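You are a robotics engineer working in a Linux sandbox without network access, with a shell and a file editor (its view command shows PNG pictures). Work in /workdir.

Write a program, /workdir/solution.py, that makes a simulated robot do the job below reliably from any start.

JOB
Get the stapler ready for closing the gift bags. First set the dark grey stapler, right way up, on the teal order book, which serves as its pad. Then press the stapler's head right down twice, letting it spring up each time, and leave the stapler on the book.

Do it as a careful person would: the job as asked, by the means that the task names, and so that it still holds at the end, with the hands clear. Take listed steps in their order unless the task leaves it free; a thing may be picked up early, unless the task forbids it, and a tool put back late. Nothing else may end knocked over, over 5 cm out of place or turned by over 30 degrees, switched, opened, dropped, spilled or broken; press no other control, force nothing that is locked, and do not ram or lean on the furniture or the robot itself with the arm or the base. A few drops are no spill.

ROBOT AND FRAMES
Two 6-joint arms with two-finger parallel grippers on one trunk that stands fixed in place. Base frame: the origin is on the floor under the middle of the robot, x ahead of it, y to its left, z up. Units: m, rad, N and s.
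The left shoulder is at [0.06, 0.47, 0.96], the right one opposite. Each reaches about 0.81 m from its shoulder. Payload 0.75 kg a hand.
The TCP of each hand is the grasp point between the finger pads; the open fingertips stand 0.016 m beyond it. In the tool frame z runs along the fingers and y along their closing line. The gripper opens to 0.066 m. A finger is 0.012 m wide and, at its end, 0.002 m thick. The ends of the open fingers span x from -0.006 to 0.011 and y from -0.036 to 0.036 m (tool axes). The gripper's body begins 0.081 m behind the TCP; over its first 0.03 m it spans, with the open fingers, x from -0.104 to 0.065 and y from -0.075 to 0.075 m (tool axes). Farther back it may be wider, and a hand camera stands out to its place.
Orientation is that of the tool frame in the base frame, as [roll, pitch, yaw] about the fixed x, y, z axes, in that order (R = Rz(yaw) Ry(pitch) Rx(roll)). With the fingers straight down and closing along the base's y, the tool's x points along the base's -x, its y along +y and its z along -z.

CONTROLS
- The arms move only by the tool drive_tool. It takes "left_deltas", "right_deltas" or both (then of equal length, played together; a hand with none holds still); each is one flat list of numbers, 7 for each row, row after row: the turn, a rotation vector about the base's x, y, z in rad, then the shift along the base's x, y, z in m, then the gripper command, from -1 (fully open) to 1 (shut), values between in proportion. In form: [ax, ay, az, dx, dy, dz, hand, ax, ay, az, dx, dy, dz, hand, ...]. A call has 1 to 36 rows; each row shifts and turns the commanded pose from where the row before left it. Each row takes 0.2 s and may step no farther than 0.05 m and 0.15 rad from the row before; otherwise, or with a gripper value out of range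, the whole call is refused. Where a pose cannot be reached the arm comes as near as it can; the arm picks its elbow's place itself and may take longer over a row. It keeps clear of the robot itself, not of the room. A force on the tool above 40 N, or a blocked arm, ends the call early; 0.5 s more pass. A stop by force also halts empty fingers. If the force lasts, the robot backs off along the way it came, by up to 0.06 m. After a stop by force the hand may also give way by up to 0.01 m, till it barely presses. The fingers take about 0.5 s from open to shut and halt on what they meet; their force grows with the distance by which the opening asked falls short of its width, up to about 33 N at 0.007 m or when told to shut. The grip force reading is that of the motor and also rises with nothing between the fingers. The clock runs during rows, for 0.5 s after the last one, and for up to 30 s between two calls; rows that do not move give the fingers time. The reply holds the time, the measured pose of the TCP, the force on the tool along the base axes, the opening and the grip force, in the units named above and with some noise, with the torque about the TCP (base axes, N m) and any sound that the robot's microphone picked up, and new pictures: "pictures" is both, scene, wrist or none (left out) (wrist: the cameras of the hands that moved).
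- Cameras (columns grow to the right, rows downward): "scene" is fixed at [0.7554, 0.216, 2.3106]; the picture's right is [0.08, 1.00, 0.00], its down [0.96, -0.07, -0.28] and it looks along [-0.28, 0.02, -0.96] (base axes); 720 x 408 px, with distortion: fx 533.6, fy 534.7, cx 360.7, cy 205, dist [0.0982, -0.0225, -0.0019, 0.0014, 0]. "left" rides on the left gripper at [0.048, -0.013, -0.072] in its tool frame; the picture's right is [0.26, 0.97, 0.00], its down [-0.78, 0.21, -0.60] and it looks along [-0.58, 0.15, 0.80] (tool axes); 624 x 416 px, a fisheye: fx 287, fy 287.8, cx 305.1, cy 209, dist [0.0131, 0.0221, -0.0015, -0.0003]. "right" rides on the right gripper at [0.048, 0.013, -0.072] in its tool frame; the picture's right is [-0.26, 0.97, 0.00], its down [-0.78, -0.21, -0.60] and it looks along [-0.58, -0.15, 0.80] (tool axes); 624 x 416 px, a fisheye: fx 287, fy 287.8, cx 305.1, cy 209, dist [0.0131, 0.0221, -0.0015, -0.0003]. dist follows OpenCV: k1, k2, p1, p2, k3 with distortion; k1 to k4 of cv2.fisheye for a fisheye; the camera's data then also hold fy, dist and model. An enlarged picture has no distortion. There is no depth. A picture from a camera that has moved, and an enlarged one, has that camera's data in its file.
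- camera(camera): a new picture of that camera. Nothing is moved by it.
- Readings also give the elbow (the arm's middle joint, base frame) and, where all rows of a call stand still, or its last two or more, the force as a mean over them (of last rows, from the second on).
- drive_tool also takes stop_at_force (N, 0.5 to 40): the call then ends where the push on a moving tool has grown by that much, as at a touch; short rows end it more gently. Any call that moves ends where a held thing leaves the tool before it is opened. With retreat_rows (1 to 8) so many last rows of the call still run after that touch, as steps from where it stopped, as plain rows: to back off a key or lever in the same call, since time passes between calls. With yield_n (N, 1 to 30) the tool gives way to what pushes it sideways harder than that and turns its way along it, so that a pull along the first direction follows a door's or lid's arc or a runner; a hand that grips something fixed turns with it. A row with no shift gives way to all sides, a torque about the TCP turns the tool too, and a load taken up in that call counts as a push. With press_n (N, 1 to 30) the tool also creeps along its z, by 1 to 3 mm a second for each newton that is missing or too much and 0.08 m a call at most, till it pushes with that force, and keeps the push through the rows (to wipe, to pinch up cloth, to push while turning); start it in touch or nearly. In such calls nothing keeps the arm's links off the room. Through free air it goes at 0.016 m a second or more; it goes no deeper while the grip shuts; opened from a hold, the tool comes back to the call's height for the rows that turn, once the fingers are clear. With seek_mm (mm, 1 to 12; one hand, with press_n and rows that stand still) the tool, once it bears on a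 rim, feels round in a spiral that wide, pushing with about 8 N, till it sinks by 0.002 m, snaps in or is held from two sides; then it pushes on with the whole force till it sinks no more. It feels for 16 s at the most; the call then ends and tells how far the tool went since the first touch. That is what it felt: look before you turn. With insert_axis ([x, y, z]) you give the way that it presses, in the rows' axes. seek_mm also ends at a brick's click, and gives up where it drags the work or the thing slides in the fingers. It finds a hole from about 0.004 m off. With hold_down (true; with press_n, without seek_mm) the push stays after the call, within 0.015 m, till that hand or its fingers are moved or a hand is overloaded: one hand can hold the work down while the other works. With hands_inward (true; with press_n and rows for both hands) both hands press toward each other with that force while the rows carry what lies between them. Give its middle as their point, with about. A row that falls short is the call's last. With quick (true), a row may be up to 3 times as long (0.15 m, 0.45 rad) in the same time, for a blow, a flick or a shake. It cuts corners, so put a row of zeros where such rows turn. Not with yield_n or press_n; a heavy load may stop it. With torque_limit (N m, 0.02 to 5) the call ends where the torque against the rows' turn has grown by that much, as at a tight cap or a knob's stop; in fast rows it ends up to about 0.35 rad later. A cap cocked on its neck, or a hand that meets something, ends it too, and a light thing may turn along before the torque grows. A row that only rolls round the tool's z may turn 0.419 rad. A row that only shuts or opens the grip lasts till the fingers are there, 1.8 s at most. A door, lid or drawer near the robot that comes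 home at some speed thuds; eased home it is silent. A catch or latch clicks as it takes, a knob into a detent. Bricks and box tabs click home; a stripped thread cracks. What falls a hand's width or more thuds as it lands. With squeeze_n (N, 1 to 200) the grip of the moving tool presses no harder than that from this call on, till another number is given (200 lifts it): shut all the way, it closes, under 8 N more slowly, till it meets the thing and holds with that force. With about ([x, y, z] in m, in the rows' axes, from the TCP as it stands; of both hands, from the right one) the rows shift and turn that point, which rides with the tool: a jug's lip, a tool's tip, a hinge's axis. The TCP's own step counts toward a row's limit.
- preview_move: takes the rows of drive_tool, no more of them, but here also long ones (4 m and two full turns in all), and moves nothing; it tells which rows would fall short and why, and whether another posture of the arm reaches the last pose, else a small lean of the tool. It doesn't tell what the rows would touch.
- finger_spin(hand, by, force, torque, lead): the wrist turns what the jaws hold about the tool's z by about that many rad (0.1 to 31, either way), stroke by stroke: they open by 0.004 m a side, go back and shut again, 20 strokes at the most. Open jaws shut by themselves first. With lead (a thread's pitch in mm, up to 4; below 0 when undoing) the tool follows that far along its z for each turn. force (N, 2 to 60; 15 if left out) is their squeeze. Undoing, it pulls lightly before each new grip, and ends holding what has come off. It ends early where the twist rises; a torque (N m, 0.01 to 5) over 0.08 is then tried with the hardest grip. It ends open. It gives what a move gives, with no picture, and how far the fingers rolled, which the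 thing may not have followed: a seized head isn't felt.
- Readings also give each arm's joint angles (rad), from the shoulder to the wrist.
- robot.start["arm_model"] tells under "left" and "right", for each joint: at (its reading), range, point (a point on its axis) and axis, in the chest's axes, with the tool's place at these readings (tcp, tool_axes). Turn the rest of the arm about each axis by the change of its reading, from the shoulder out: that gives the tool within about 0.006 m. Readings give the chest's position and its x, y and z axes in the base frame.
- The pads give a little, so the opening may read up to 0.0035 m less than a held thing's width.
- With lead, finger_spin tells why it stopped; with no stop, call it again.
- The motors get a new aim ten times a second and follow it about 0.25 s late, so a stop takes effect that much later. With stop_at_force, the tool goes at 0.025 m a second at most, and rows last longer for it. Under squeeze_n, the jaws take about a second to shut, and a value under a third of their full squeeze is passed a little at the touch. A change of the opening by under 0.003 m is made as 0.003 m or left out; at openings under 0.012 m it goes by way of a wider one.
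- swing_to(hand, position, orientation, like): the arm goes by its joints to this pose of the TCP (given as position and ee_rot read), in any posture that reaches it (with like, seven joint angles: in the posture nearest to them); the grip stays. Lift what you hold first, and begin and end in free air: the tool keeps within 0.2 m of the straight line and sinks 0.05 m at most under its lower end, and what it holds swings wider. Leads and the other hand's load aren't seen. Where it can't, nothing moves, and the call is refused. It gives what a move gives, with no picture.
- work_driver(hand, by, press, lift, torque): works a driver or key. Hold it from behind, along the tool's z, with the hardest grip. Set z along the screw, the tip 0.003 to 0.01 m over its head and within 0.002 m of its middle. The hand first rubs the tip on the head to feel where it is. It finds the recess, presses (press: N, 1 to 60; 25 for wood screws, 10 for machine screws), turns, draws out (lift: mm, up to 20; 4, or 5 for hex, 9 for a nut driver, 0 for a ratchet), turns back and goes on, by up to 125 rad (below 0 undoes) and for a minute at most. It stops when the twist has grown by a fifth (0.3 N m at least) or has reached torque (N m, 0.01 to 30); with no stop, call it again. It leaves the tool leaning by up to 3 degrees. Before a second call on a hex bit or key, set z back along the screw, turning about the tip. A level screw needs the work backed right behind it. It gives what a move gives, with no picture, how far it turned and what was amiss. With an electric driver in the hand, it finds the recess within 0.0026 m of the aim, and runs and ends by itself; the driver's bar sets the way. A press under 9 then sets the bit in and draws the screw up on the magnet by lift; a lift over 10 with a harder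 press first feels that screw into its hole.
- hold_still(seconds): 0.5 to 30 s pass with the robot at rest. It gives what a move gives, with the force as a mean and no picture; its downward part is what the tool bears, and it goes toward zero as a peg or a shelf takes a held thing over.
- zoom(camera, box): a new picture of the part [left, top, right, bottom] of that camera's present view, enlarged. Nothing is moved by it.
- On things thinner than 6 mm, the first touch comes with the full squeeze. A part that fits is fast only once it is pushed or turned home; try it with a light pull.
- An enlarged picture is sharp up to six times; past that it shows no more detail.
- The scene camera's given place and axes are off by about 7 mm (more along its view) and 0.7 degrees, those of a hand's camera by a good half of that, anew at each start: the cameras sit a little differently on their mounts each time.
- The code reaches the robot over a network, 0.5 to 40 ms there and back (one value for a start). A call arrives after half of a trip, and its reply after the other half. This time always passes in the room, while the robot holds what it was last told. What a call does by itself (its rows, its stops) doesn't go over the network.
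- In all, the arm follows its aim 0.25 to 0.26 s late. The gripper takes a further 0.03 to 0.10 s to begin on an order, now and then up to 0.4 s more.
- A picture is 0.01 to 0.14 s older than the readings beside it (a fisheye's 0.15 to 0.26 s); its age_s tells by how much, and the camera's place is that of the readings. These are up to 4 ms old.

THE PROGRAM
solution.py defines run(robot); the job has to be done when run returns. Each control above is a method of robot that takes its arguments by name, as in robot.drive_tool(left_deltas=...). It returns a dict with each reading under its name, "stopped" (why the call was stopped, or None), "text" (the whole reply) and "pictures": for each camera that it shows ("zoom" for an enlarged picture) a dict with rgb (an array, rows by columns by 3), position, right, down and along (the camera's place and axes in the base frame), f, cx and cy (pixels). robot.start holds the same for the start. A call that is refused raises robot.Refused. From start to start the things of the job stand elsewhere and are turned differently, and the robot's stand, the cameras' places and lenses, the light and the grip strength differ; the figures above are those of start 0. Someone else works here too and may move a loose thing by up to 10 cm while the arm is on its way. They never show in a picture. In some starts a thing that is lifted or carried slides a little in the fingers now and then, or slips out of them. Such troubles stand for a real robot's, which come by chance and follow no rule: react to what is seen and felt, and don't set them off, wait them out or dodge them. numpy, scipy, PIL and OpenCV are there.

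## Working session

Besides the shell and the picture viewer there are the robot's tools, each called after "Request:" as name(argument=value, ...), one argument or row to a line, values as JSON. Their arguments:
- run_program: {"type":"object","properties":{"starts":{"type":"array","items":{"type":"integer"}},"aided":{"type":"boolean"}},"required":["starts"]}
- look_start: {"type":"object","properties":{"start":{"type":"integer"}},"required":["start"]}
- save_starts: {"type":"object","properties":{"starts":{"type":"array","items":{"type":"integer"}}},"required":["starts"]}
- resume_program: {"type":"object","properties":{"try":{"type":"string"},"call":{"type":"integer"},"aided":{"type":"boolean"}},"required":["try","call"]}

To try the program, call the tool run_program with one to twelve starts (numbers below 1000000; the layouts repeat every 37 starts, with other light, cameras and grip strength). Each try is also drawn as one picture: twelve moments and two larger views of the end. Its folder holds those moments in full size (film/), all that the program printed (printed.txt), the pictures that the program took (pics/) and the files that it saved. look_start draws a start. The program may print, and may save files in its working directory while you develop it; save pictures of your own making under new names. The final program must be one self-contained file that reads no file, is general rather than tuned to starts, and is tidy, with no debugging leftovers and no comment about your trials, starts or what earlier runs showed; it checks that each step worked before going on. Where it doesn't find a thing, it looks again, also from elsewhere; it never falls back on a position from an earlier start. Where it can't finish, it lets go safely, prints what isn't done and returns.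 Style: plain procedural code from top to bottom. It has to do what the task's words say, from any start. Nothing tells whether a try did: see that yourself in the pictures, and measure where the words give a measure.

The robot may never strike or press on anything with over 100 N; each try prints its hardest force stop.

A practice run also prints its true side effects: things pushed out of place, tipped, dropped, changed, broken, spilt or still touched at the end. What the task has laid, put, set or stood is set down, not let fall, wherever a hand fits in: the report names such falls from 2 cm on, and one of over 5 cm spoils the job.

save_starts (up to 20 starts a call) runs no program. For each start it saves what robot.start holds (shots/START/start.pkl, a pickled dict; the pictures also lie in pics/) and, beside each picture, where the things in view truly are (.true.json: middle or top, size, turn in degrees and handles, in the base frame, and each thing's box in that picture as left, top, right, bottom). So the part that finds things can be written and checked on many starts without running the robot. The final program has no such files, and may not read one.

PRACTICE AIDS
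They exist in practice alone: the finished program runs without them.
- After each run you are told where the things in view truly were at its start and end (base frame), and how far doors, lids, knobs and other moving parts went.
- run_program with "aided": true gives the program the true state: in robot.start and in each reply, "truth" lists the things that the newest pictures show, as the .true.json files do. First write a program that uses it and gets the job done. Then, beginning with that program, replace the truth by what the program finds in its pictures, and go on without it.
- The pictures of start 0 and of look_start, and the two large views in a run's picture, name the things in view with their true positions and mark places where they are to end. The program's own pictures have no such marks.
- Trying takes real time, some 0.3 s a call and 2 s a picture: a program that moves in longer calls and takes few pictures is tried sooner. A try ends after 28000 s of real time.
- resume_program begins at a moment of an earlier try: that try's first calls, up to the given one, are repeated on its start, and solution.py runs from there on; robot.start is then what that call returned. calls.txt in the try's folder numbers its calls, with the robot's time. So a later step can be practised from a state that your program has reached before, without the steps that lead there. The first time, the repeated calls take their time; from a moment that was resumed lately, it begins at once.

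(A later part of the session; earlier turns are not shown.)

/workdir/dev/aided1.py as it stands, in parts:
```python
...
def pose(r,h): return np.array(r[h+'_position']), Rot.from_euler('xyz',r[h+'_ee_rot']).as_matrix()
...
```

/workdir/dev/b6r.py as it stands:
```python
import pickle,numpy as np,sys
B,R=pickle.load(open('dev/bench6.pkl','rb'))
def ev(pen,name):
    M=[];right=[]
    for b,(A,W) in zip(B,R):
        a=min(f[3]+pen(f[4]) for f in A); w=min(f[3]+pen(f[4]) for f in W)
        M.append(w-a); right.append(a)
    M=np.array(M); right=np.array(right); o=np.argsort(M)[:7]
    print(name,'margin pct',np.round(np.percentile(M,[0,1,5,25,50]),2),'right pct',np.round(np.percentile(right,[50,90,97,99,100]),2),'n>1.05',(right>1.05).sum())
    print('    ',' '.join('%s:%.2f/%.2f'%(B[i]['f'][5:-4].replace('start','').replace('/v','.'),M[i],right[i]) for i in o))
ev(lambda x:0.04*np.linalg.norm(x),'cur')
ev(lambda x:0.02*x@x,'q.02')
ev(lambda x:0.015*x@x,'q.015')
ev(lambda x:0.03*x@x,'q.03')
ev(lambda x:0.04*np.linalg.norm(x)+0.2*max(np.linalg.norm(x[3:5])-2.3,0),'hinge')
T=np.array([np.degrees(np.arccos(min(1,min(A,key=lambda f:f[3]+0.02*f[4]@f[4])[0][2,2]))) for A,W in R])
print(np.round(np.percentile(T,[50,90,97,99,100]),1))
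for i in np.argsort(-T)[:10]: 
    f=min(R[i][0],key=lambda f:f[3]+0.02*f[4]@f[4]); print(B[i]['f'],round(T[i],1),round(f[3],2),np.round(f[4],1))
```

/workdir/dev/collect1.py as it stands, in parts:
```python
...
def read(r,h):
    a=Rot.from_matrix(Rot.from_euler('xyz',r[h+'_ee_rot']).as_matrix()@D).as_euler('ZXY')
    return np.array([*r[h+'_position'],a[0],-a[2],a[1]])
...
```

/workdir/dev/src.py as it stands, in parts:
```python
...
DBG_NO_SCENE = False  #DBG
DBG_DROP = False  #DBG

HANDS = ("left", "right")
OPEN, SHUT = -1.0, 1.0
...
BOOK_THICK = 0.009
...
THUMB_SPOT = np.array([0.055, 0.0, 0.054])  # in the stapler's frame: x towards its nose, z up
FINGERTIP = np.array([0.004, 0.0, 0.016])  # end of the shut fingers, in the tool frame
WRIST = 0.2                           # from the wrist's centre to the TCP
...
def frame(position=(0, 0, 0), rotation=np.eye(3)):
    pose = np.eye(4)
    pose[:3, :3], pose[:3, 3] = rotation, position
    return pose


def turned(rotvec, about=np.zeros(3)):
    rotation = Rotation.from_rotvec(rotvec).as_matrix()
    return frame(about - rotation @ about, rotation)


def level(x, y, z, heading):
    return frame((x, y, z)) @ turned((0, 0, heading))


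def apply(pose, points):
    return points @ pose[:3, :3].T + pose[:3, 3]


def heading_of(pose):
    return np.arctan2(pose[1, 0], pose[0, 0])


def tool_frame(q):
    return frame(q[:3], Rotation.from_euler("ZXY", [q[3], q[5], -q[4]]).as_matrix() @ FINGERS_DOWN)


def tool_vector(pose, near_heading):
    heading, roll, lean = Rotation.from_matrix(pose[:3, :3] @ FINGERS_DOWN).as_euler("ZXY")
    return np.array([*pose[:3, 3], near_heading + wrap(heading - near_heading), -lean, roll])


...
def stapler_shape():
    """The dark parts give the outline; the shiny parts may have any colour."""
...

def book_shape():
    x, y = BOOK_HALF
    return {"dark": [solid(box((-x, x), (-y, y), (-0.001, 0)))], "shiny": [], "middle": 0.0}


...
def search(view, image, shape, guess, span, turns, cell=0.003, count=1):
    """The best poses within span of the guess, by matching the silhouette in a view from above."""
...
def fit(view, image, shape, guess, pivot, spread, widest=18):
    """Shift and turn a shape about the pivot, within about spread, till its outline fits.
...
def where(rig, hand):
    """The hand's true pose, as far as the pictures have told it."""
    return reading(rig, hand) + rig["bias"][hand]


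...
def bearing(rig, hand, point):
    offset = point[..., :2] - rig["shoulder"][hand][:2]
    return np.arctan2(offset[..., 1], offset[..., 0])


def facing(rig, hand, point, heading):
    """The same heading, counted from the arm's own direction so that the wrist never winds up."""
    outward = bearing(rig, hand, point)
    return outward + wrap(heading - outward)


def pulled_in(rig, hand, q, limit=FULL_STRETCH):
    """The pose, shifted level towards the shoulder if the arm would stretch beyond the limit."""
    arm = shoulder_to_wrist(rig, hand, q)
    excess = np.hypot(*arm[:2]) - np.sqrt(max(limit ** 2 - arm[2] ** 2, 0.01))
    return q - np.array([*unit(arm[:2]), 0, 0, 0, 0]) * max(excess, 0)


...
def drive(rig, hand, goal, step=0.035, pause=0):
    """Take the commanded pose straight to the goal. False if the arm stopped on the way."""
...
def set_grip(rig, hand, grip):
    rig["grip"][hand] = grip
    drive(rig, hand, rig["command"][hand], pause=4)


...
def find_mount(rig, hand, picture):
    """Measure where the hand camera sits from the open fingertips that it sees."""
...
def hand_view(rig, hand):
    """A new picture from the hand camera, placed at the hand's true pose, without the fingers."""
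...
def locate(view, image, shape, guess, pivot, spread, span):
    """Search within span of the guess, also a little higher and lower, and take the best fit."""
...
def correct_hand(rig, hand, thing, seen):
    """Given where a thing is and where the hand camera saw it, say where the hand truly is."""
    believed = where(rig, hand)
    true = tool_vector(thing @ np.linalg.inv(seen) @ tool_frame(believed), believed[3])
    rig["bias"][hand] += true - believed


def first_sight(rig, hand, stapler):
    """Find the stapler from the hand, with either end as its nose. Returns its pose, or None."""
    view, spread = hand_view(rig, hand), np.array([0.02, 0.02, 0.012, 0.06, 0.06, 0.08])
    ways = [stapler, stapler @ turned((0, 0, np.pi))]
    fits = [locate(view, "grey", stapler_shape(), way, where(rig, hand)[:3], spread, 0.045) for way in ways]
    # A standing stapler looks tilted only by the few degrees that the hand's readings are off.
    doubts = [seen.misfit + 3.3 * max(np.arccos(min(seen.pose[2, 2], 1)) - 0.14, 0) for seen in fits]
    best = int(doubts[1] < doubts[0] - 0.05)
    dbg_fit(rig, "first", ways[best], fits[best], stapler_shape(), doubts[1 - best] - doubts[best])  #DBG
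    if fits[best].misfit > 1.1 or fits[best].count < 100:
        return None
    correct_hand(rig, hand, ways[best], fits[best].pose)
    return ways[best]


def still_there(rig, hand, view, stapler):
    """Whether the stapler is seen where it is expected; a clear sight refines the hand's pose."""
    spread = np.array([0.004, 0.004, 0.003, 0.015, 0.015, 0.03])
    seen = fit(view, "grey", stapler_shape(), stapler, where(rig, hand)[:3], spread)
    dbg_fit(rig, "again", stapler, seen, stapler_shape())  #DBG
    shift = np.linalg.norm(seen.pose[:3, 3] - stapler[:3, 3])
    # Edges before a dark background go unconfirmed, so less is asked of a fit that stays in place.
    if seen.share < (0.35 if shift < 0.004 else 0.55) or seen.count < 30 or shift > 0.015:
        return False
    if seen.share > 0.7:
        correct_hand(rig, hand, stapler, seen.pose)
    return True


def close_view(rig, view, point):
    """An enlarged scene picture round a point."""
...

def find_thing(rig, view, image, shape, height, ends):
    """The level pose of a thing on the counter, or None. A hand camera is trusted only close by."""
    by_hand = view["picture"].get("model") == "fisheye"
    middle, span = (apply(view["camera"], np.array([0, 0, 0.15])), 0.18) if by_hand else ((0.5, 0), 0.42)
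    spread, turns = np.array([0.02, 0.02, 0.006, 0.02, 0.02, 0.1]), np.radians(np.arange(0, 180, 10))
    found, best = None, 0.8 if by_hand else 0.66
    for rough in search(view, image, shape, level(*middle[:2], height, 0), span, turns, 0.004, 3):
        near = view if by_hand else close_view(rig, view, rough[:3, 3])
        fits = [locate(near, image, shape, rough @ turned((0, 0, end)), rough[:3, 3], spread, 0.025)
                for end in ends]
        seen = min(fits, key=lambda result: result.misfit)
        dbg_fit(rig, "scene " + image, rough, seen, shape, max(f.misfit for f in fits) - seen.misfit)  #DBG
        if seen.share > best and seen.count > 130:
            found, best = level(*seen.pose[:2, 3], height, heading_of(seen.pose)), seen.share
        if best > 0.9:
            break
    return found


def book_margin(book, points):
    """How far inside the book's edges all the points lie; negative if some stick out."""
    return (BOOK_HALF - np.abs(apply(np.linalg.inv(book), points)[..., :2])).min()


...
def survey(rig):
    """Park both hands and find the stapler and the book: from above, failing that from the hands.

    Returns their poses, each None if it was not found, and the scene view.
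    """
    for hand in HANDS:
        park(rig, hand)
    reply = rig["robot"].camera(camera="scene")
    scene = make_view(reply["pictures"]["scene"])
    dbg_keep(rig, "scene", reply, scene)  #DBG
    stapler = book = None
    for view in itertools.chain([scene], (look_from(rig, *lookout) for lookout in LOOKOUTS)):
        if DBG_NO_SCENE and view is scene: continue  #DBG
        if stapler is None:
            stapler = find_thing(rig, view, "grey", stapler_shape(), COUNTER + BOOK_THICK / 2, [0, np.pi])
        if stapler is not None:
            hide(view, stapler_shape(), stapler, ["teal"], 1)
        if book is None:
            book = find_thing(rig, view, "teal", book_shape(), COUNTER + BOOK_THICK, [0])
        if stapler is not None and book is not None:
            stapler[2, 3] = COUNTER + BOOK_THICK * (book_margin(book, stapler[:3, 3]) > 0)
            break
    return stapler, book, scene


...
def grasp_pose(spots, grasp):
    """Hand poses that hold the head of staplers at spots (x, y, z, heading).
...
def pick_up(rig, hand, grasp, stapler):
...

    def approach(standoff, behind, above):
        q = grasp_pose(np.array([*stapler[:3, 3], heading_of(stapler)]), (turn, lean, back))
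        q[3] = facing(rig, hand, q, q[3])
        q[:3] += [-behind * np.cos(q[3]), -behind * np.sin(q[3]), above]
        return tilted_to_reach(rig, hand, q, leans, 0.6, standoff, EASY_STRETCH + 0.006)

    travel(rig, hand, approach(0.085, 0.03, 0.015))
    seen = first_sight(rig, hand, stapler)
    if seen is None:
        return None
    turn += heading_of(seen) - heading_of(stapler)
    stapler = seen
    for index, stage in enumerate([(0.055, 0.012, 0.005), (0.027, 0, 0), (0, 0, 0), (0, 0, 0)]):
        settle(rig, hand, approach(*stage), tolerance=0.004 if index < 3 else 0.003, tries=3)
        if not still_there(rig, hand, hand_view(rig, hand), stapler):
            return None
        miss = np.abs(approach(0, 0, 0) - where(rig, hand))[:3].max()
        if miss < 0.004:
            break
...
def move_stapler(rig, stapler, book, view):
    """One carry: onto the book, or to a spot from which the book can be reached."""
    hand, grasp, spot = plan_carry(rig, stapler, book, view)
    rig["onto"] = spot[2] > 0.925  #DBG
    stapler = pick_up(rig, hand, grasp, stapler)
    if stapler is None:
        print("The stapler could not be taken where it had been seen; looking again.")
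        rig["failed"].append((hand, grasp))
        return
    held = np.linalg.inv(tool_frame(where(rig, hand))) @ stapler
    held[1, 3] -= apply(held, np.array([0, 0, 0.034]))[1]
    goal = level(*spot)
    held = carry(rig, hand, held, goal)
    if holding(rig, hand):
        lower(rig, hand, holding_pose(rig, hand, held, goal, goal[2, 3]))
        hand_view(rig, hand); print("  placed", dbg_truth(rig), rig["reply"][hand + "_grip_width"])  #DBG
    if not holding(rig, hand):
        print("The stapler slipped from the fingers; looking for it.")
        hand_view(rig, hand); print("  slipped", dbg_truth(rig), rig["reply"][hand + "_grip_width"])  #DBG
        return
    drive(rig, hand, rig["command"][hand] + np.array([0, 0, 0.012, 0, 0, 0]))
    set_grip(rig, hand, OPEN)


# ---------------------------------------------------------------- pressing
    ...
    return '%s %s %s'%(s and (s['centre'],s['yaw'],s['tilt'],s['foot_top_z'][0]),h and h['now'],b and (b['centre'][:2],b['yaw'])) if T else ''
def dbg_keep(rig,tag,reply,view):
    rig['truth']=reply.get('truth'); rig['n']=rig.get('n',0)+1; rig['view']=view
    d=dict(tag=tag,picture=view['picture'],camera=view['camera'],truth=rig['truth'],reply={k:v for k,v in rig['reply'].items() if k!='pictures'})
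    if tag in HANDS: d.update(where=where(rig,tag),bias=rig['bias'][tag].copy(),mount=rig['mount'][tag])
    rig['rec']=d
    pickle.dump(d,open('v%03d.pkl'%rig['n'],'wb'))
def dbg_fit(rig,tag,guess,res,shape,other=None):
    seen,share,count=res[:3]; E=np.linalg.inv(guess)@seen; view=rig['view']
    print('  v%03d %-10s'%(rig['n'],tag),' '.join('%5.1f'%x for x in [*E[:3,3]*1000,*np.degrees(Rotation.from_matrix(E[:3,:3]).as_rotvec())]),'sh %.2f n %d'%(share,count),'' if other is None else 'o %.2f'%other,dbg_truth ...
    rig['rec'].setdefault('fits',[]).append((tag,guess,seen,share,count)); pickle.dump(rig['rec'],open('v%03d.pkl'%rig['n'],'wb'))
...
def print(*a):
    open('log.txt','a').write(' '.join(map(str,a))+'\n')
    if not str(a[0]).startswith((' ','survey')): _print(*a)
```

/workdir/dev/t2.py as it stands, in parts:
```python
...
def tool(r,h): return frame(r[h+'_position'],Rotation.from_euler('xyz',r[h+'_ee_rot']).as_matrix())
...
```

```bash
cd /workdir; python3 dev/b6r.py 2>&1 | head -3; python3 - <<'E'
s=open('/workdir/dev/src.py').read()
s=s.replace('''DBG_DROP = False  #DBG
''','''DBG_DROP = False  #DBG
DBG_PROP = True  #DBG
''')
s=s.replace('''FINGERTIP = np''','''ROLLS = (0.0, -0.27, 0.27)            # the stapler stands level, or with one side on the book's edge
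FINGERTIP = np''')
s=s.replace('''def book_shape():''','''def stances(stapler, rolls):
    """The stapler's pose with either end as its nose, and rolled over a long edge of its foot."""
    return [stapler @ turned((0, 0, end)) @ turned((roll, 0, 0), np.array([0, -0.019 * np.sign(roll), 0]))
            for roll in rolls for end in (0, np.pi)]


def book_shape():''')
old=s[s.index('def first_sight('):s.index('def still_there(')]
new='''def first_sight(rig, hand, stapler, rolls):
    """Find the stapler from the hand, in whichever stance it has. Returns its pose, or None."""
    view, spread = hand_view(rig, hand), np.array([0.02, 0.02, 0.012, 0.06, 0.06, 0.08])
    stance, best, least = None, None, np.inf
    for index, way in enumerate(stances(stapler, rolls)):
        if index == 2 and least < 0.75:
            break
        seen = locate(view, "grey", stapler_shape(), way, where(rig, hand)[:3], spread, 0.045)
        # The right stance looks tilted only by the few degrees that the hand's readings are off.
        doubt = seen.misfit + 3.3 * max(np.arccos(min(seen.pose[:3, 2] @ way[:3, 2], 1)) - 0.14, 0)
        print("     way %d doubt %.2f misfit %.2f share %.2f" % (index, doubt, seen.misfit, seen.share))  #DBG
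        if doubt < least - 0.05:
            stance, best, least = way, seen, doubt
    dbg_fit(rig, "first", stance, best, stapler_shape(), least)  #DBG
    if best.misfit > 1.1 or best.count < 100:
        return None
    correct_hand(rig, hand, stance, best.pose)
    return stance


'''
s=s.replace(old,new)
old=s[s.index('def find_thing('):s.index('def book_margin(')]
new='''def find_thing(rig, view, image, shape, height):
    """The level pose of a thing on the counter, or None. A hand camera is trusted only close by."""
    by_hand = view["picture"].get("model") == "fisheye"
    middle, span = (apply(view["camera"], np.array([0, 0, 0.15])), 0.18) if by_hand else ((0.5, 0), 0.42)
    spread, turns = np.array([0.02, 0.02, 0.006, 0.02, 0.02, 0.1]), np.radians(np.arange(0, 180, 10))
    found, best = None, 0.8 if by_hand else 0.74
    for rough in search(view, image, shape, level(*middle[:2], height, 0), span, turns, 0.004, 3):
        near, pivot = view if by_hand else close_view(rig, view, rough[:3, 3]), rough[:3, 3]
        ways = stances(rough, ROLLS) if image == "grey" else [rough]
        fits = [locate(near, image, shape, way, pivot, spread, 0.025) for way in ways[:2]]
        if max(result.share for result in fits) < 0.9:
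            # Highlights and shadows can draw the search aside: start from beside it, in every stance.
            more = [fit(near, image, shape, way @ frame((0, side, 0)), pivot, spread)
                    for way in ways for side in (-0.012, 0, 0.012)]
            fits += [result for result in more if result.share > 0.8]
        seen = min(fits, key=lambda result: result.misfit)
        dbg_fit(rig, "scene " + image, rough, seen, shape, max(f.misfit for f in fits) - seen.misfit)  #DBG
        if seen.share > best and seen.count > 130:
            found, best = level(*seen.pose[:2, 3], height, heading_of(seen.pose)), seen.share
        if best > 0.9:
            break
    return found


'''
s=s.replace(old,new)
s=s.replace('COUNTER + BOOK_THICK / 2, [0, np.pi])','COUNTER + BOOK_THICK / 2)').replace('COUNTER + BOOK_THICK, [0])','COUNTER + BOOK_THICK)')
s=s.replace('''        q = grasp_pose(np.array([*stapler[:3, 3], heading_of(stapler)]), (turn, lean, back))
        q[3] = facing(rig, hand, q, q[3])
''','''        tool = stapler @ tool_frame(grasp_pose(np.zeros(4), (turn, lean, back)))
        q = tool_vector(tool, bearing(rig, hand, tool[:3, 3]))
''')
s=s.replace('''    seen = first_sight(rig, hand, stapler)
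    if seen is None:''','''    seen = first_sight(rig, hand, stapler, ROLLS)
    if seen is None:''')
s=s.replace('''        seen = first_sight(rig, hand, stapler)
        if seen is stapler:
            break
''','''        seen = first_sight(rig, hand, stapler, ROLLS[:1])
        if seen is not None and np.allclose(seen, stapler):
            break
''')
old=s[s.index('def facing('):s.index('def pulled_in(')]
s=s.replace(old,'')
s=s.replace('''    rig["onto"] = spot[2] > 0.925  #DBG
''','''    rig["onto"] = spot[2] > 0.925  #DBG
    if DBG_PROP and rig["onto"] and not rig.get("propped"): spot = dbg_prop(rig, hand, spot, book, stapler)  #DBG
''')
s=s.replace('''    drive(rig, hand, rig["command"][hand] + np.array([0, 0, 0.012, 0, 0, 0]))
    set_grip(rig, hand, OPEN)
''','''    drive(rig, hand, rig["command"][hand] + np.array([0, 0, 0.012, 0, 0, 0]))
    set_grip(rig, hand, OPEN)
    rig["propped"] = rig.get("propped") or rig["onto"]  #DBG
''')
s=s.replace('''def dbg_keep(''','''def dbg_prop(rig,hand,spot,book,stapler):
    c=[book[:2,3]+k*0.060*book[:2,1] for k in (-1,1)]
    c=min(c,key=lambda p:np.linalg.norm(p-stapler[:2,3])+10*max(0.43-p[0],0)); print('  !! prop',c)
    return np.array([*c,spot[2],spot[3]])
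def dbg_keep(''')
open('/workdir/dev/src.py','w').write(s)
E
grep -n "facing" dev/src.py; python3 dev/build.py; cat dev/build.py
```

```text
cur margin pct [-0.2  -0.1   0.18  0.46  0.63] right pct [0.35 0.67 0.96 1.   1.06] n>1.05 1
     021_71.019:-0.20/1.06 021_71.024:-0.12/0.96 021_71.026:-0.12/0.96 021_71.017:-0.08/1.01 020_71.025:-0.06/0.98 020_71.027:-0.06/0.99 021_71.031:0.03/0.81
q.02 margin pct [0.03 0.08 0.21 0.53 0.81] right pct [0.34 0.71 0.96 1.   1.11] n>1.05 2
import sys
s=open('dev/src.py').read()
if 'final' in sys.argv:
    s=s[:s.index('#DBG_REST')]
    s=''.join(l for l in s.splitlines(True) if '#DBG' not in l)
open('solution.py','w').write(s)
compile(s,'solution.py','exec')
```

```bash
cd /workdir; sed -i 's/^DBG_PROP = True/DBG_PROP = False/' dev/src.py; python3 dev/build.py; sed -n 105,134p runs/026_start1000/calls.txt | cut -c1-110
```

```text
105 104.5 s drive_tool
106 105.5 s hold_still
107 105.5 s camera
108 106.6 s drive_tool
109 108.0 s drive_tool
110 108.7 s drive_tool
111 109.6 s drive_tool
112 113.4 s drive_tool
113 113.4 s camera
114 113.6 s zoom
115 114.8 s zoom
116 116.2 s zoom
117 117.5 s zoom
118 120.7 s drive_tool
119 121.8 s hold_still
120 121.8 s camera
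121 124.8 s drive_tool
122 131.6 s drive_tool
123 132.7 s hold_still
124 132.7 s camera
125 135.7 s drive_tool
126 141.2 s drive_tool
127 142.2 s hold_still
128 142.2 s camera
129 147.2 s drive_tool
130 147.2 s camera
131 147.4 s zoom
132 148.9 s zoom
133 150.2 s zoom
134 151.5 s zoom
```

Request:
resume_program(
  try="026_start1000",
  call=112,
  aided=true,
)

```text
start 1000: the program crashed; ended at 113 s after 0 calls; force stops 0; side effects: dark grey stapler was let fall 3 cm into its place; picture: runs/027_start1000/film.png
truly, at the start (base frame, m): dark grey stapler middle [0.447, 0.094, 0.937], turned 116.0 degrees; teal order book middle [0.497, -0.095, 0.924], turned 68.0 degrees; stapler head middle [0.451, 0.096, 0.952], turned to -0.0 degrees (shut 0.0, open 8.0)
truly, at the end (base frame, m): dark grey stapler middle [0.431, 0.016, 0.942], turned -50.0 degrees; teal order book middle [0.497, -0.095, 0.924], turned 68.0 degrees; stapler head middle [0.426, 0.017, 0.956], turned to -0.0 degrees (shut 0.0, open 8.0)
truly, parts that move: stapler head turns from 0 (shut) to 8 (open) degrees: -0 at the start, -0 to -0 on the way, -0 at the end; top counter unit drawer slides from 0 (shut) to 455 (open) mm: 0 at the start, 0 to 0 on the way, 0 at the end
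Traceback (most recent call last):
  File "solution.py", line 917, in run
    find_mount(rig, hand, start["pictures"][hand])
                          ~~~~~~~~~~~~~~~~~^^^^^^
KeyError: 'left'
```

```bash
cd /workdir; python3 - <<'E'
s=open('/workdir/dev/src.py').read()
s=s.replace('''        find_mount(rig, hand, start["pictures"][hand])
''','''        if hand not in start["pictures"]: start["pictures"][hand] = robot.camera(camera=hand)["pictures"][hand]  #DBG
        find_mount(rig, hand, start["pictures"][hand])
''')
open('/workdir/dev/src.py','w').write(s)
E
python3 dev/build.py
```

```text
(no output)
```

Request:
resume_program(
  try="026_start1000",
  call=112,
  aided=true,
)

```text
start 1000: the program ran to its end; ended at 237 s after 125 calls; force stops 0; side effects: none; picture: runs/028_start1000/film.png
truly, at the start (base frame, m): dark grey stapler middle [0.447, 0.094, 0.937], turned 116.0 degrees; teal order book middle [0.497, -0.095, 0.924], turned 68.0 degrees; stapler head middle [0.451, 0.096, 0.952], turned to -0.0 degrees (shut 0.0, open 8.0)
truly, at the end (base frame, m): dark grey stapler middle [0.499, -0.097, 0.946], turned -108.0 degrees; teal order book middle [0.497, -0.095, 0.924], turned 68.0 degrees; stapler head middle [0.496, -0.096, 0.961], turned to -0.0 degrees (shut 0.0, open 8.0)
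truly, parts that move: stapler head turns from 0 (shut) to 8 (open) degrees: -0 at the start, -0 to 8 on the way, -0 at the end; top counter unit drawer slides from 0 (shut) to 455 (open) mm: 0 at the start, 0 to 0 on the way, 0 at the end
Done: the stapler stands on the book and its head was pressed twice.
```

```bash
cd /workdir; grep -v "push\|lower h" runs/028_start1000/log.txt | cut -c1-170; sed -i 's/^DBG_PROP = False/DBG_PROP = True/' dev/src.py; python3 dev/build.py
```

```text
  v002 scene grey   2.7  15.0   2.3  -1.0  21.8 177.7 sh 0.92 n 209 o 1.41 
  v003 scene teal   0.6   0.9   2.3  -0.8  -0.4  -2.5 sh 0.99 n 388 o 0.00 
survey margin -101.6 ([0.431, 0.016, 0.942], -50.0, 15, 0.92) -0.0 ([0.497, -0.095], 68.0) 113.4
  plan direct 0.76 ('right', (3.141592653589793, np.float64(0.6108652381980153), 0)) 7652
  plan relay 2.21 ('right', (3.141592653589793, np.float64(0.6108652381980153), 0)) [0.4425     0.0375     0.92       3.92699082]
     way 0 doubt 1.08 misfit 1.04 share 0.81
     way 1 doubt 1.28 misfit 1.28 share 0.79
     way 2 doubt 1.22 misfit 1.22 share 0.72
     way 3 doubt 1.42 misfit 0.95 share 0.95
     way 4 doubt 0.50 misfit 0.50 share 0.93
     way 5 doubt 1.95 misfit 1.39 share 0.76
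  v004 first       18.5  13.5 -10.4  -1.6  -4.2  -1.7 sh 0.93 n 167 o 0.50 
  v005 again        0.8   1.5   1.0  -0.3   0.7  -0.2 sh 0.98 n 133  
  v006 again        1.1  -0.6   0.4  -0.1   0.1  -0.1 sh 0.99 n 100  
  v007 again       -0.7  -0.8   0.1   0.0   0.5   0.3 sh 0.99 n 84  
  grasp err [-0.1 -1.3  0.4 -0.4 -0.5  0.2] [ 39.  35. -15.] 0.547
  v008 held         0.1  -0.3   0.2  -0.1  -0.1   0.4 sh 0.99 n 67  ([0.433, 0.017, 0.967], -51.0, 15, 0.944) -0.0 ([0.497, -0.095], 68.0)
  v009 held         0.1  -0.2   0.1   0.1  -0.2  -0.3 sh 0.99 n 67  ([0.434, 0.012, 0.968], -54.0, 14, 0.946) -0.0 ([0.497, -0.095], 68.0)
  v010 held        -0.1   1.4   0.1   2.8   0.3   0.0 sh 0.99 n 69  ([0.449, -0.01, 0.974], -66.0, 11, 0.953) -0.0 ([0.497, -0.095], 68.0)
  v011 held         0.1  -0.9  -0.1  -2.5   0.0   0.2 sh 0.99 n 67  ([0.461, -0.033, 0.973], -78.0, 7, 0.952) -0.0 ([0.497, -0.095], 68.0)
  v012 held        -0.2  -1.2   0.2  -0.5  -0.4  -1.8 sh 0.83 n 19  ([0.474, -0.055, 0.978], -89.0, 4, 0.958) -0.0 ([0.497, -0.095], 68.0)
  v013 held        -0.6   1.0   0.4   4.3   0.1  -2.4 sh 0.95 n 69  ([0.486, -0.075, 0.982], -101.0, 1, 0.962) -0.0 ([0.497, -0.095], 68.0)
  v014 held         0.9  -1.5   0.2  -3.2  -1.2  -0.5 sh 0.88 n 22  ([0.499, -0.099, 0.968], -110.0, 6, 0.948) -0.0 ([0.497, -0.095], 68.0)
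  placed ([0.5, -0.097, 0.949], -109.0, 9, 0.929) 0.0 ([0.497, -0.095], 68.0) 0.0283
  v017 scene grey  -0.8   2.3   6.1   0.1   0.3   0.8 sh 1.00 n 203 o 0.40 
  v018 scene teal   0.5   0.8   1.4  -0.6  -0.4  -2.5 sh 1.00 n 390 o 0.00 
survey margin 17.7 ([0.498, -0.097, 0.946], -109.0, 0, 0.929) -0.0 ([0.497, -0.095], 68.0) 177.1
     way 0 doubt 0.59 misfit 0.59 share 0.93
     way 1 doubt 1.75 misfit 1.02 share 0.88
  v019 first        2.0  22.5  -8.3   2.3  -4.1  -1.6 sh 0.93 n 215 o 0.59 
  v020 again        2.1   0.3  -1.3   0.5   0.3  -0.3 sh 1.00 n 207  
  v020 book 14      3.1   0.6  -0.5  -0.3   0.8  -0.5 sh 1.00 n 278  
  press pose right [-19.  14.  24.] 0.5211808985999704
  pressed sunk 16.8 give 0.03 went True touch 15.0
  v021 again       -0.6   0.7  -0.0   0.2   0.2   0.5 sh 0.99 n 207  
  v021 book 17      0.8   0.4   1.0  -0.8   0.6  -0.2 sh 1.00 n 279  
  press pose right [-19.  14.  24.] 0.5190649247855316
  pressed sunk 16.4 give 0.03 went True touch 10.8
  v022 again       -1.0  -1.4  -0.3  -0.0   0.0  -0.1 sh 0.99 n 207  
  v022 book 16      1.6  -0.8   0.8  -1.0   0.2  -0.6 sh 1.00 n 275  
  v024 scene grey  -2.1   1.8   5.8  -0.2   0.3   1.1 sh 1.00 n 204 o 0.37 
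  v025 scene teal   0.4   0.7   1.4  -0.6  -0.5  -2.5 sh 1.00 n 390 o 0.00 
survey margin 16.5 ([0.499, -0.097, 0.946], -108.0, 0, 0.929) -0.0 ([0.497, -0.095], 68.0) 235.6
Done: the stapler stands on the book and its head was pressed twice.
```

Request:
run_program(
  starts=[200,203,206,209,212,215,218,221,224,227,230,233],
  aided=true,
)

```text
start 200: the program ran to its end; ended at 250 s after 248 calls; force stops 0; side effects: none; picture: runs/029_start200/film.png
truly, at the start (base frame, m): dark grey stapler middle [0.53, 0.104, 0.937], turned 144.0 degrees; teal order book middle [0.434, -0.086, 0.924], turned -68.0 degrees; stapler head middle [0.532, 0.107, 0.952], turned to -0.0 degrees (shut 0.0, open 8.0); toy car middle [0.63, -0.17, 0.951], turned -70.0 degrees; pack of cards middle [0.64, -0.05, 0.929], turned -98.0 degrees; wrapping paper sheet middle [0.606, 0.663, 0.92], its own corners [[0.404, 0.949, 0.92], [0.333, 0.444, 0.923], [0.808, 0.377, 0.92], [0.879, 0.882, 0.92]], 100% lying open; folded wrapping sheet middle [0.623, 0.71, 0.923], its own corners [[0.382, 0.738, 0.922], [0.38, 0.793, 0.921], [0.86, 0.807, 0.922], [0.862, 0.751, 0.922]], 47% lying open
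truly, at the end (base frame, m): dark grey stapler middle [0.436, -0.072, 0.946], turned -68.0 degrees; teal order book middle [0.434, -0.086, 0.924], turned -68.0 degrees; stapler head middle [0.433, -0.073, 0.961], turned to -0.0 degrees (shut 0.0, open 8.0); wrapping paper sheet middle [0.625, 0.562, 0.921], its own corners [[0.375, 0.864, 0.92], [0.396, 0.244, 0.92], [0.875, 0.26, 0.92], [0.855, 0.88, 0.921]], 100% lying open; wrapping paper sheet middle [0.635, 0.594, 0.921], its own corners [[0.383, 0.895, 0.92], [0.407, 0.276, 0.925], [0.886, 0.294, 0.92], [0.863, 0.913, 0.921]], 100% lying open
truly, parts that move: stapler head turns from 0 (shut) to 8 (open) degrees: -0 at the start, -0 to 8 on the way, -0 at the end; top counter unit drawer slides from 0 (shut) to 455 (open) mm: 0 at the start, 0 to 0 on the way, 0 at the end
Done: the stapler stands on the book and its head was pressed twice.

start 203: the program ran to its end; ended at 249 s after 249 calls; force stops 0; side effects: none; picture: runs/029_start203/film.png
truly, at the start (base frame, m): dark grey stapler middle [0.387, 0.164, 0.937], turned 148.0 degrees; teal order book middle [0.375, -0.121, 0.924], turned -178.0 degrees; stapler head middle [0.389, 0.167, 0.952], turned to -0.0 degrees (shut 0.0, open 8.0); toy car middle [0.58, -0.17, 0.951], turned -70.0 degrees; pack of cards middle [0.59, -0.05, 0.929], turned -98.0 degrees
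truly, at the end (base frame, m): dark grey stapler middle [0.378, -0.117, 0.946], turned -178.0 degrees; teal order book middle [0.375, -0.121, 0.924], turned -178.0 degrees; stapler head middle [0.377, -0.114, 0.961], turned to -0.0 degrees (shut 0.0, open 8.0); wrapping paper sheet middle [0.575, 0.562, 0.921], its own corners [[0.325, 0.864, 0.92], [0.346, 0.244, 0.92], [0.825, 0.26, 0.92], [0.805, 0.88, 0.921]], 100% lying open; wrapping paper sheet middle [0.556, 0.663, 0.92], its own corners [[0.354, 0.949, 0.92], [0.283, 0.444, 0.923], [0.758, 0.377, 0.92], [0.83, 0.882, 0.92]], 100% lying open; wrapping paper sheet middle [0.585, 0.594, 0.921], its own corners [[0.333, 0.895, 0.92], [0.357, 0.276, 0.925], [0.837, 0.294, 0.92], [0.813, 0.913, 0.921]], 100% lying open; folded wrapping sheet middle [0.573, 0.71, 0.923], its own corners [[0.332, 0.738, 0.922], [0.33, 0.793, 0.921], [0.81, 0.807, 0.922], [0.812, 0.751, 0.922]], 47% lying open; wrapping paper sheet middle [0.609, 0.658, 0.92], its own corners [[0.422, 0.996, 0.923], [0.322, 0.399, 0.92], [0.796, 0.32, 0.92], [0.896, 0.917, 0.92]], 100% lying open
truly, parts that move: stapler head turns from 0 (shut) to 8 (open) degrees: -0 at the start, -0 to 8 on the way, -0 at the end
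Done: the stapler stands on the book and its head was pressed twice.

start 206: the program ran to its end; ended at 292 s after 277 calls; force stops 0; side effects: none; picture: runs/029_start206/film.png
truly, at the start (base frame, m): dark grey stapler middle [0.566, 0.024, 0.937], turned -155.0 degrees; teal order book middle [0.419, -0.192, 0.924], turned -21.0 degrees; stapler head middle [0.564, 0.028, 0.952], turned to -0.0 degrees (shut 0.0, open 8.0); folded wrapping sheet middle [0.623, 0.61, 0.923], its own corners [[0.382, 0.638, 0.922], [0.38, 0.693, 0.921], [0.86, 0.707, 0.922], [0.862, 0.651, 0.922]], 47% lying open; wrapping paper sheet middle [0.606, 0.563, 0.92], its own corners [[0.404, 0.849, 0.92], [0.333, 0.344, 0.923], [0.808, 0.277, 0.92], [0.879, 0.782, 0.92]], 100% lying open; wrapping paper sheet middle [0.659, 0.558, 0.92], its own corners [[0.472, 0.896, 0.923], [0.372, 0.299, 0.92], [0.846, 0.22, 0.92], [0.945, 0.817, 0.92]], 100% lying open; wrapping paper sheet middle [0.635, 0.494, 0.921], its own corners [[0.383, 0.795, 0.92], [0.407, 0.176, 0.925], [0.886, 0.194, 0.92], [0.863, 0.813, 0.921]], 100% lying open; wrapping paper sheet middle [0.625, 0.462, 0.921], its own corners [[0.375, 0.764, 0.92], [0.396, 0.144, 0.92], [0.875, 0.16, 0.92], [0.855, 0.78, 0.921]], 100% lying open; pack of cards middle [0.64, -0.15, 0.929], turned -98.0 degrees; toy car middle [0.63, -0.27, 0.951], turned -70.0 degrees
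truly, at the end (base frame, m): dark grey stapler middle [0.412, -0.191, 0.946], turned 160.0 degrees; teal order book middle [0.419, -0.192, 0.924], turned -21.0 degrees; stapler head middle [0.414, -0.187, 0.961], turned to -0.0 degrees (shut 0.0, open 8.0); wrapping paper sheet middle [0.606, 0.563, 0.92], its own corners [[0.404, 0.849, 0.92], [0.333, 0.344, 0.923], [0.808, 0.277, 0.92], [0.879, 0.782, 0.92]], 100% lying open; wrapping paper sheet middle [0.625, 0.462, 0.921], its own corners [[0.375, 0.764, 0.92], [0.396, 0.144, 0.92], [0.875, 0.16, 0.92], [0.855, 0.78, 0.921]], 100% lying open; folded wrapping sheet middle [0.623, 0.61, 0.923], its own corners [[0.382, 0.638, 0.922], [0.38, 0.693, 0.921], [0.86, 0.707, 0.922], [0.862, 0.651, 0.922]], 47% lying open; wrapping paper sheet middle [0.635, 0.494, 0.921], its own corners [[0.383, 0.795, 0.92], [0.407, 0.176, 0.925], [0.886, 0.194, 0.92], [0.863, 0.813, 0.921]], 100% lying open; wrapping paper sheet middle [0.659, 0.558, 0.92], its own corners [[0.472, 0.896, 0.923], [0.372, 0.299, 0.92], [0.846, 0.22, 0.92], [0.945, 0.817, 0.92]], 100% lying open
truly, parts that move: stapler head turns from 0 (shut) to 8 (open) degrees: -0 at the start, -0 to 8 on the way, -0 at the end; top counter unit drawer slides from 0 (shut) to 455 (open) mm: 0 at the start, 0 to 0 on the way, 0 at the end
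The stapler could not be taken where it had been seen; looking again.
The stapler could not be taken where it had been seen; looking again.
Done: the stapler stands on the book and its head was pressed twice.

start 209: the program ran to its end; ended at 251 s after 257 calls; force stops 0; side effects: none; picture: runs/029_start209/film.png
truly, at the start (base frame, m): dark grey stapler middle [0.485, 0.106, 0.937], turned 95.0 degrees; teal order book middle [0.447, -0.046, 0.924], turned 141.0 degrees; stapler head middle [0.489, 0.106, 0.952], turned to -0.0 degrees (shut 0.0, open 8.0); pack of cards middle [0.64, -0.15, 0.929], turned -98.0 degrees; toy car middle [0.63, -0.27, 0.951], turned -70.0 degrees
truly, at the end (base frame, m): dark grey stapler middle [0.451, -0.041, 0.946], turned -41.0 degrees; teal order book middle [0.447, -0.046, 0.924], turned 141.0 degrees; stapler head middle [0.448, -0.044, 0.961], turned to -0.0 degrees (shut 0.0, open 8.0); wrapping paper sheet middle [0.625, 0.462, 0.921], its own corners [[0.375, 0.764, 0.92], [0.396, 0.144, 0.92], [0.875, 0.16, 0.92], [0.855, 0.78, 0.921]], 100% lying open; wrapping paper sheet middle [0.635, 0.494, 0.921], its own corners [[0.383, 0.795, 0.92], [0.407, 0.176, 0.925], [0.886, 0.194, 0.92], [0.863, 0.813, 0.921]], 100% lying open
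truly, parts that move: stapler head turns from 0 (shut) to 8 (open) degrees: -0 at the start, -0 to 8 on the way, -0 at the end; top counter unit drawer slides from 0 (shut) to 455 (open) mm: 0 at the start, 0 to 0 on the way, 0 at the end
Done: the stapler stands on the book and its head was pressed twice.

start 212: the program ran to its end; ended at 197 s after 188 calls; force stops 1, the hardest at 48 N; side effects: none; picture: runs/029_start212/film.png
truly, at the start (base frame, m): dark grey stapler middle [0.487, -0.045, 0.937], turned -161.0 degrees; teal order book middle [0.419, -0.203, 0.924], turned 88.0 degrees; stapler head middle [0.486, -0.041, 0.952], turned to -0.0 degrees (shut 0.0, open 8.0); toy car middle [0.63, -0.27, 0.951], turned -70.0 degrees; pack of cards middle [0.64, -0.15, 0.929], turned -98.0 degrees
truly, at the end (base frame, m): dark grey stapler middle [0.423, -0.206, 0.946], turned 89.0 degrees; teal order book middle [0.419, -0.203, 0.924], turned 89.0 degrees; stapler head middle [0.427, -0.206, 0.961], turned to -0.0 degrees (shut 0.0, open 8.0); wrapping paper sheet middle [0.606, 0.563, 0.92], its own corners [[0.404, 0.849, 0.92], [0.333, 0.344, 0.923], [0.808, 0.277, 0.92], [0.879, 0.782, 0.92]], 100% lying open; wrapping paper sheet middle [0.625, 0.462, 0.921], its own corners [[0.375, 0.764, 0.92], [0.396, 0.144, 0.92], [0.875, 0.16, 0.92], [0.855, 0.78, 0.921]], 100% lying open; folded wrapping sheet middle [0.623, 0.61, 0.923], its own corners [[0.382, 0.638, 0.922], [0.38, 0.693, 0.921], [0.86, 0.707, 0.922], [0.862, 0.651, 0.922]], 47% lying open; wrapping paper sheet middle [0.635, 0.494, 0.921], its own corners [[0.383, 0.795, 0.92], [0.407, 0.176, 0.925], [0.886, 0.194, 0.92], [0.863, 0.813, 0.921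]], 100% lying open; wrapping paper sheet middle [0.659, 0.558, 0.92], its own corners [[0.472, 0.896, 0.923], [0.372, 0.299, 0.92], [0.846, 0.22, 0.92], [0.946, 0.817, 0.92]], 100% lying open
truly, parts that move: stapler head turns from 0 (shut) to 8 (open) degrees: -0 at the start, -0 to 8 on the way, -0 at the end; top counter unit drawer slides from 0 (shut) to 455 (open) mm: 0 at the start, 0 to 0 on the way, 0 at the end
Done: the stapler stands on the book and its head was pressed twice.

start 215: the program ran to its end; ended at 241 s after 248 calls; force stops 0; side effects: none; picture: runs/029_start215/film.png
truly, at the start (base frame, m): dark grey stapler middle [0.508, 0.075, 0.937], turned -97.0 degrees; teal order book middle [0.424, -0.164, 0.924], turned 135.0 degrees; stapler head middle [0.504, 0.075, 0.952], turned to -0.0 degrees (shut 0.0, open 8.0); pack of cards middle [0.64, -0.15, 0.929], turned -98.0 degrees; toy car middle [0.63, -0.27, 0.951], turned -70.0 degrees
truly, at the end (base frame, m): dark grey stapler middle [0.42, -0.168, 0.946], turned 135.0 degrees; teal order book middle [0.424, -0.164, 0.924], turned 135.0 degrees; stapler head middle [0.423, -0.166, 0.961], turned to -0.0 degrees (shut 0.0, open 8.0); wrapping paper sheet middle [0.606, 0.563, 0.92], its own corners [[0.404, 0.849, 0.92], [0.333, 0.344, 0.923], [0.808, 0.277, 0.92], [0.879, 0.782, 0.92]], 100% lying open; wrapping paper sheet middle [0.625, 0.462, 0.921], its own corners [[0.375, 0.764, 0.92], [0.396, 0.144, 0.92], [0.875, 0.16, 0.92], [0.855, 0.78, 0.921]], 100% lying open; folded wrapping sheet middle [0.623, 0.61, 0.923], its own corners [[0.382, 0.638, 0.922], [0.38, 0.693, 0.921], [0.86, 0.707, 0.922], [0.862, 0.651, 0.922]],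 47% lying open; wrapping paper sheet middle [0.635, 0.494, 0.921], its own corners [[0.383, 0.795, 0.92], [0.407, 0.176, 0.925], [0.886, 0.194, 0.92], [0.863, 0.813, 0.921]], 100% lying open; wrapping paper sheet middle [0.659, 0.558, 0.92], its own corners [[0.472, 0.896, 0.923], [0.372, 0.299, 0.92], [0.846, 0.22, 0.92], [0.946, 0.817, 0.92]], 100% lying open
truly, parts that move: stapler head turns from 0 (shut) to 8 (open) degrees: -0 at the start, -0 to 8 on the way, -0 at the end; top counter unit drawer slides from 0 (shut) to 455 (open) mm: 0 at the start, 0 to 0 on the way, 0 at the end
Done: the stapler stands on the book and its head was pressed twice.

start 218: the program ran to its end; ended at 240 s after 239 calls; force stops 0; side effects: none; picture: runs/029_start218/film.png
truly, at the start (base frame, m): dark grey stapler middle [0.386, 0.16, 0.937], turned 55.0 degrees; teal order book middle [0.402, -0.009, 0.924], turned -95.0 degrees; stapler head middle [0.389, 0.158, 0.952], turned to -0.0 degrees (shut 0.0, open 8.0); pack of cards middle [0.64, -0.05, 0.929], turned -98.0 degrees; toy car middle [0.63, -0.17, 0.951], turned -70.0 degrees
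truly, at the end (base frame, m): dark grey stapler middle [0.397, -0.014, 0.946], turned -96.0 degrees; teal order book middle [0.402, -0.009, 0.924], turned -95.0 degrees; stapler head middle [0.393, -0.013, 0.961], turned to -0.0 degrees (shut 0.0, open 8.0); wrapping paper sheet middle [0.625, 0.562, 0.921], its own corners [[0.375, 0.864, 0.92], [0.396, 0.244, 0.92], [0.875, 0.26, 0.92], [0.855, 0.88, 0.921]], 100% lying open; wrapping paper sheet middle [0.635, 0.594, 0.921], its own corners [[0.383, 0.895, 0.92], [0.407, 0.276, 0.925], [0.886, 0.294, 0.92], [0.863, 0.913, 0.921]], 100% lying open
truly, parts that move: stapler head turns from 0 (shut) to 8 (open) degrees: -0 at the start, -0 to 8 on the way, -0 at the end; top counter unit drawer slides from 0 (shut) to 455 (open) mm: 0 at the start, 0 to 0 on the way, 0 at the end
Done: the stapler stands on the book and its head was pressed twice.

start 221: the program ran to its end; ended at 314 s after 314 calls; force stops 0; side effects: none; picture: runs/029_start221/film.png
truly, at the start (base frame, m): dark grey stapler middle [0.388, 0.179, 0.937], turned -67.0 degrees; teal order book middle [0.449, -0.115, 0.924], turned -178.0 degrees; stapler head middle [0.384, 0.177, 0.952], turned to -0.0 degrees (shut 0.0, open 8.0); pack of cards middle [0.64, -0.05, 0.929], turned -98.0 degrees; toy car middle [0.63, -0.17, 0.951], turned -70.0 degrees
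truly, at the end (base frame, m): dark grey stapler middle [0.458, -0.114, 0.946], turned 0.0 degrees; teal order book middle [0.449, -0.115, 0.924], turned -177.0 degrees; stapler head middle [0.458, -0.117, 0.961], turned to -0.0 degrees (shut 0.0, open 8.0); wrapping paper sheet middle [0.625, 0.562, 0.921], its own corners [[0.375, 0.864, 0.92], [0.396, 0.244, 0.92], [0.875, 0.26, 0.92], [0.855, 0.88, 0.921]], 100% lying open; wrapping paper sheet middle [0.606, 0.663, 0.92], its own corners [[0.404, 0.949, 0.92], [0.333, 0.444, 0.923], [0.808, 0.377, 0.92], [0.88, 0.882, 0.92]], 100% lying open; wrapping paper sheet middle [0.635, 0.594, 0.921], its own corners [[0.383, 0.895, 0.92], [0.407, 0.276, 0.925], [0.887, 0.294, 0.92], [0.863, 0.913, 0.921]], 100% lying open
truly, parts that move: stapler head turns from 0 (shut) to 8 (open) degrees: -0 at the start, -0 to 8 on the way, -0 at the end; top counter unit drawer slides from 0 (shut) to 455 (open) mm: 0 at the start, 0 to 0 on the way, 0 at the end
The stapler could not be taken where it had been seen; looking again.
Done: the stapler stands on the book and its head was pressed twice.

start 224: the program ran to its end; ended at 277 s after 271 calls; force stops 0; side effects: none; picture: runs/029_start224/film.png
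truly, at the start (base frame, m): dark grey stapler middle [0.477, 0.073, 0.937], turned -157.0 degrees; teal order book middle [0.441, -0.122, 0.924], turned -102.0 degrees; stapler head middle [0.475, 0.077, 0.952], turned to -0.0 degrees (shut 0.0, open 8.0); toy car middle [0.63, -0.22, 0.951], turned -70.0 degrees; pack of cards middle [0.64, -0.1, 0.929], turned -98.0 degrees
truly, at the end (base frame, m): dark grey stapler middle [0.422, -0.135, 0.946], turned 78.0 degrees; teal order book middle [0.441, -0.121, 0.924], turned -102.0 degrees; stapler head middle [0.426, -0.136, 0.961], turned to -0.0 degrees (shut 0.0, open 8.0); wrapping paper sheet middle [0.606, 0.613, 0.92], its own corners [[0.404, 0.899, 0.92], [0.333, 0.394, 0.923], [0.808, 0.327, 0.92], [0.879, 0.832, 0.92]], 100% lying open; wrapping paper sheet middle [0.625, 0.512, 0.921], its own corners [[0.375, 0.814, 0.92], [0.396, 0.194, 0.92], [0.875, 0.21, 0.92], [0.855, 0.83, 0.921]], 100% lying open; wrapping paper sheet middle [0.635, 0.544, 0.921], its own corners [[0.383, 0.845, 0.92], [0.407, 0.226, 0.925], [0.886, 0.244, 0.92], [0.863, 0.863, 0.921]], 100% lying open; folded wrapping sheet middle [0.623, 0.66, 0.923], its own corners [[0.382, 0.688, 0.922], [0.38, 0.743, 0.921], [0.86, 0.757, 0.922], [0.862, 0.701, 0.922]], 47% lying open
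truly, parts that move: stapler head turns from 0 (shut) to 8 (open) degrees: -0 at the start, -0 to 8 on the way, -0 at the end; top counter unit drawer slides from 0 (shut) to 455 (open) mm: 0 at the start, 0 to 0 on the way, 0 at the end
The stapler could not be taken where it had been seen; looking again.
Done: the stapler stands on the book and its head was pressed twice.

start 227: the program ran to its end; ended at 260 s after 265 calls; force stops 0; side effects: none; picture: runs/029_start227/film.png
truly, at the start (base frame, m): dark grey stapler middle [0.626, 0.231, 0.937], turned 94.0 degrees; teal order book middle [0.486, -0.057, 0.924], turned 164.0 degrees; stapler head middle [0.63, 0.231, 0.952], turned to -0.0 degrees (shut 0.0, open 8.0); toy car middle [0.63, -0.12, 0.951], turned -70.0 degrees; pack of cards middle [0.64, 0.0, 0.929], turned -98.0 degrees
truly, at the end (base frame, m): dark grey stapler middle [0.492, -0.056, 0.946], turned -15.0 degrees; teal order book middle [0.486, -0.057, 0.924], turned 164.0 degrees; stapler head middle [0.491, -0.06, 0.961], turned to -0.0 degrees (shut 0.0, open 8.0); wrapping paper sheet middle [0.625, 0.612, 0.921], its own corners [[0.375, 0.914, 0.92], [0.396, 0.294, 0.92], [0.875, 0.31, 0.92], [0.855, 0.93, 0.921]], 100% lying open; wrapping paper sheet middle [0.635, 0.644, 0.921], its own corners [[0.383, 0.945, 0.92], [0.407, 0.326, 0.925], [0.886, 0.344, 0.92], [0.863, 0.963, 0.921]], 100% lying open; wrapping paper sheet middle [0.606, 0.713, 0.92], its own corners [[0.404, 0.999, 0.92], [0.333, 0.494, 0.923], [0.808, 0.427, 0.92], [0.879, 0.932, 0.92]], 100% lying open
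truly, parts that move: stapler head turns from 0 (shut) to 8 (open) degrees: -0 at the start, -0 to 8 on the way, -0 at the end; top counter unit drawer slides from 0 (shut) to 455 (open) mm: 0 at the start, 0 to 0 on the way, 0 at the end
The stapler could not be taken where it had been seen; looking again.
Done: the stapler stands on the book and its head was pressed twice.

start 230: the program ran to its end; ended at 174 s after 180 calls; force stops 0; side effects: none; picture: runs/029_start230/film.png
truly, at the start (base frame, m): dark grey stapler middle [0.438, 0.215, 0.937], turned -171.0 degrees; teal order book middle [0.458, 0.043, 0.924], turned 85.0 degrees; stapler head middle [0.437, 0.219, 0.952], turned to -0.0 degrees (shut 0.0, open 8.0); pack of cards middle [0.64, 0.0, 0.929], turned -98.0 degrees
truly, at the end (base frame, m): dark grey stapler middle [0.454, 0.048, 0.946], turned -95.0 degrees; teal order book middle [0.458, 0.042, 0.924], turned 85.0 degrees; stapler head middle [0.45, 0.048, 0.961], turned to -0.0 degrees (shut 0.0, open 8.0); wrapping paper sheet middle [0.625, 0.612, 0.921], its own corners [[0.375, 0.914, 0.92], [0.396, 0.294, 0.92], [0.875, 0.31, 0.92], [0.855, 0.93, 0.921]], 100% lying open; wrapping paper sheet middle [0.635, 0.644, 0.921], its own corners [[0.383, 0.945, 0.92], [0.407, 0.326, 0.925], [0.886, 0.344, 0.92], [0.863, 0.963, 0.921]], 100% lying open; wrapping paper sheet middle [0.606, 0.713, 0.92], its own corners [[0.404, 0.999, 0.92], [0.333, 0.494, 0.923], [0.808, 0.427, 0.92], [0.879, 0.932, 0.92]], 100% lying open
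truly, parts that move: stapler head turns from 0 (shut) to 8 (open) degrees: -0 at the start, -0 to 8 on the way, -0 at the end
Done: the stapler stands on the book and its head was pressed twice.

start 233: the program ran to its end; ended at 360 s after 342 calls; force stops 4, the hardest at 44 N; side effects: none; picture: runs/029_start233/film.png
truly, at the start (base frame, m): dark grey stapler middle [0.466, 0.151, 0.937], turned 28.0 degrees; teal order book middle [0.473, -0.044, 0.924], turned -24.0 degrees; stapler head middle [0.468, 0.147, 0.952], turned to -0.0 degrees (shut 0.0, open 8.0); toy car middle [0.63, -0.07, 0.951], turned -70.0 degrees; pack of cards middle [0.64, 0.05, 0.929], turned -98.0 degrees
truly, at the end (base frame, m): dark grey stapler middle [0.486, -0.036, 0.946], turned -23.0 degrees; teal order book middle [0.473, -0.044, 0.924], turned -24.0 degrees; stapler head middle [0.484, -0.039, 0.961], turned to -0.0 degrees (shut 0.0, open 8.0); wrapping paper sheet middle [0.625, 0.662, 0.921], its own corners [[0.375, 0.964, 0.92], [0.396, 0.344, 0.92], [0.875, 0.36, 0.92], [0.855, 0.98, 0.921]], 100% lying open
truly, parts that move: stapler head turns from 0 (shut) to 8 (open) degrees: -0 at the start, -0 to 8 on the way, -0 at the end; top counter unit drawer slides from 0 (shut) to 455 (open) mm: 0 at the start, 0 to 0 on the way, 0 at the end
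The stapler could not be taken where it had been seen; looking again.
The stapler could not be taken where it had been seen; looking again.
The stapler could not be taken where it had been seen; looking again.
Done: the stapler stands on the book and its head was pressed twice.
```

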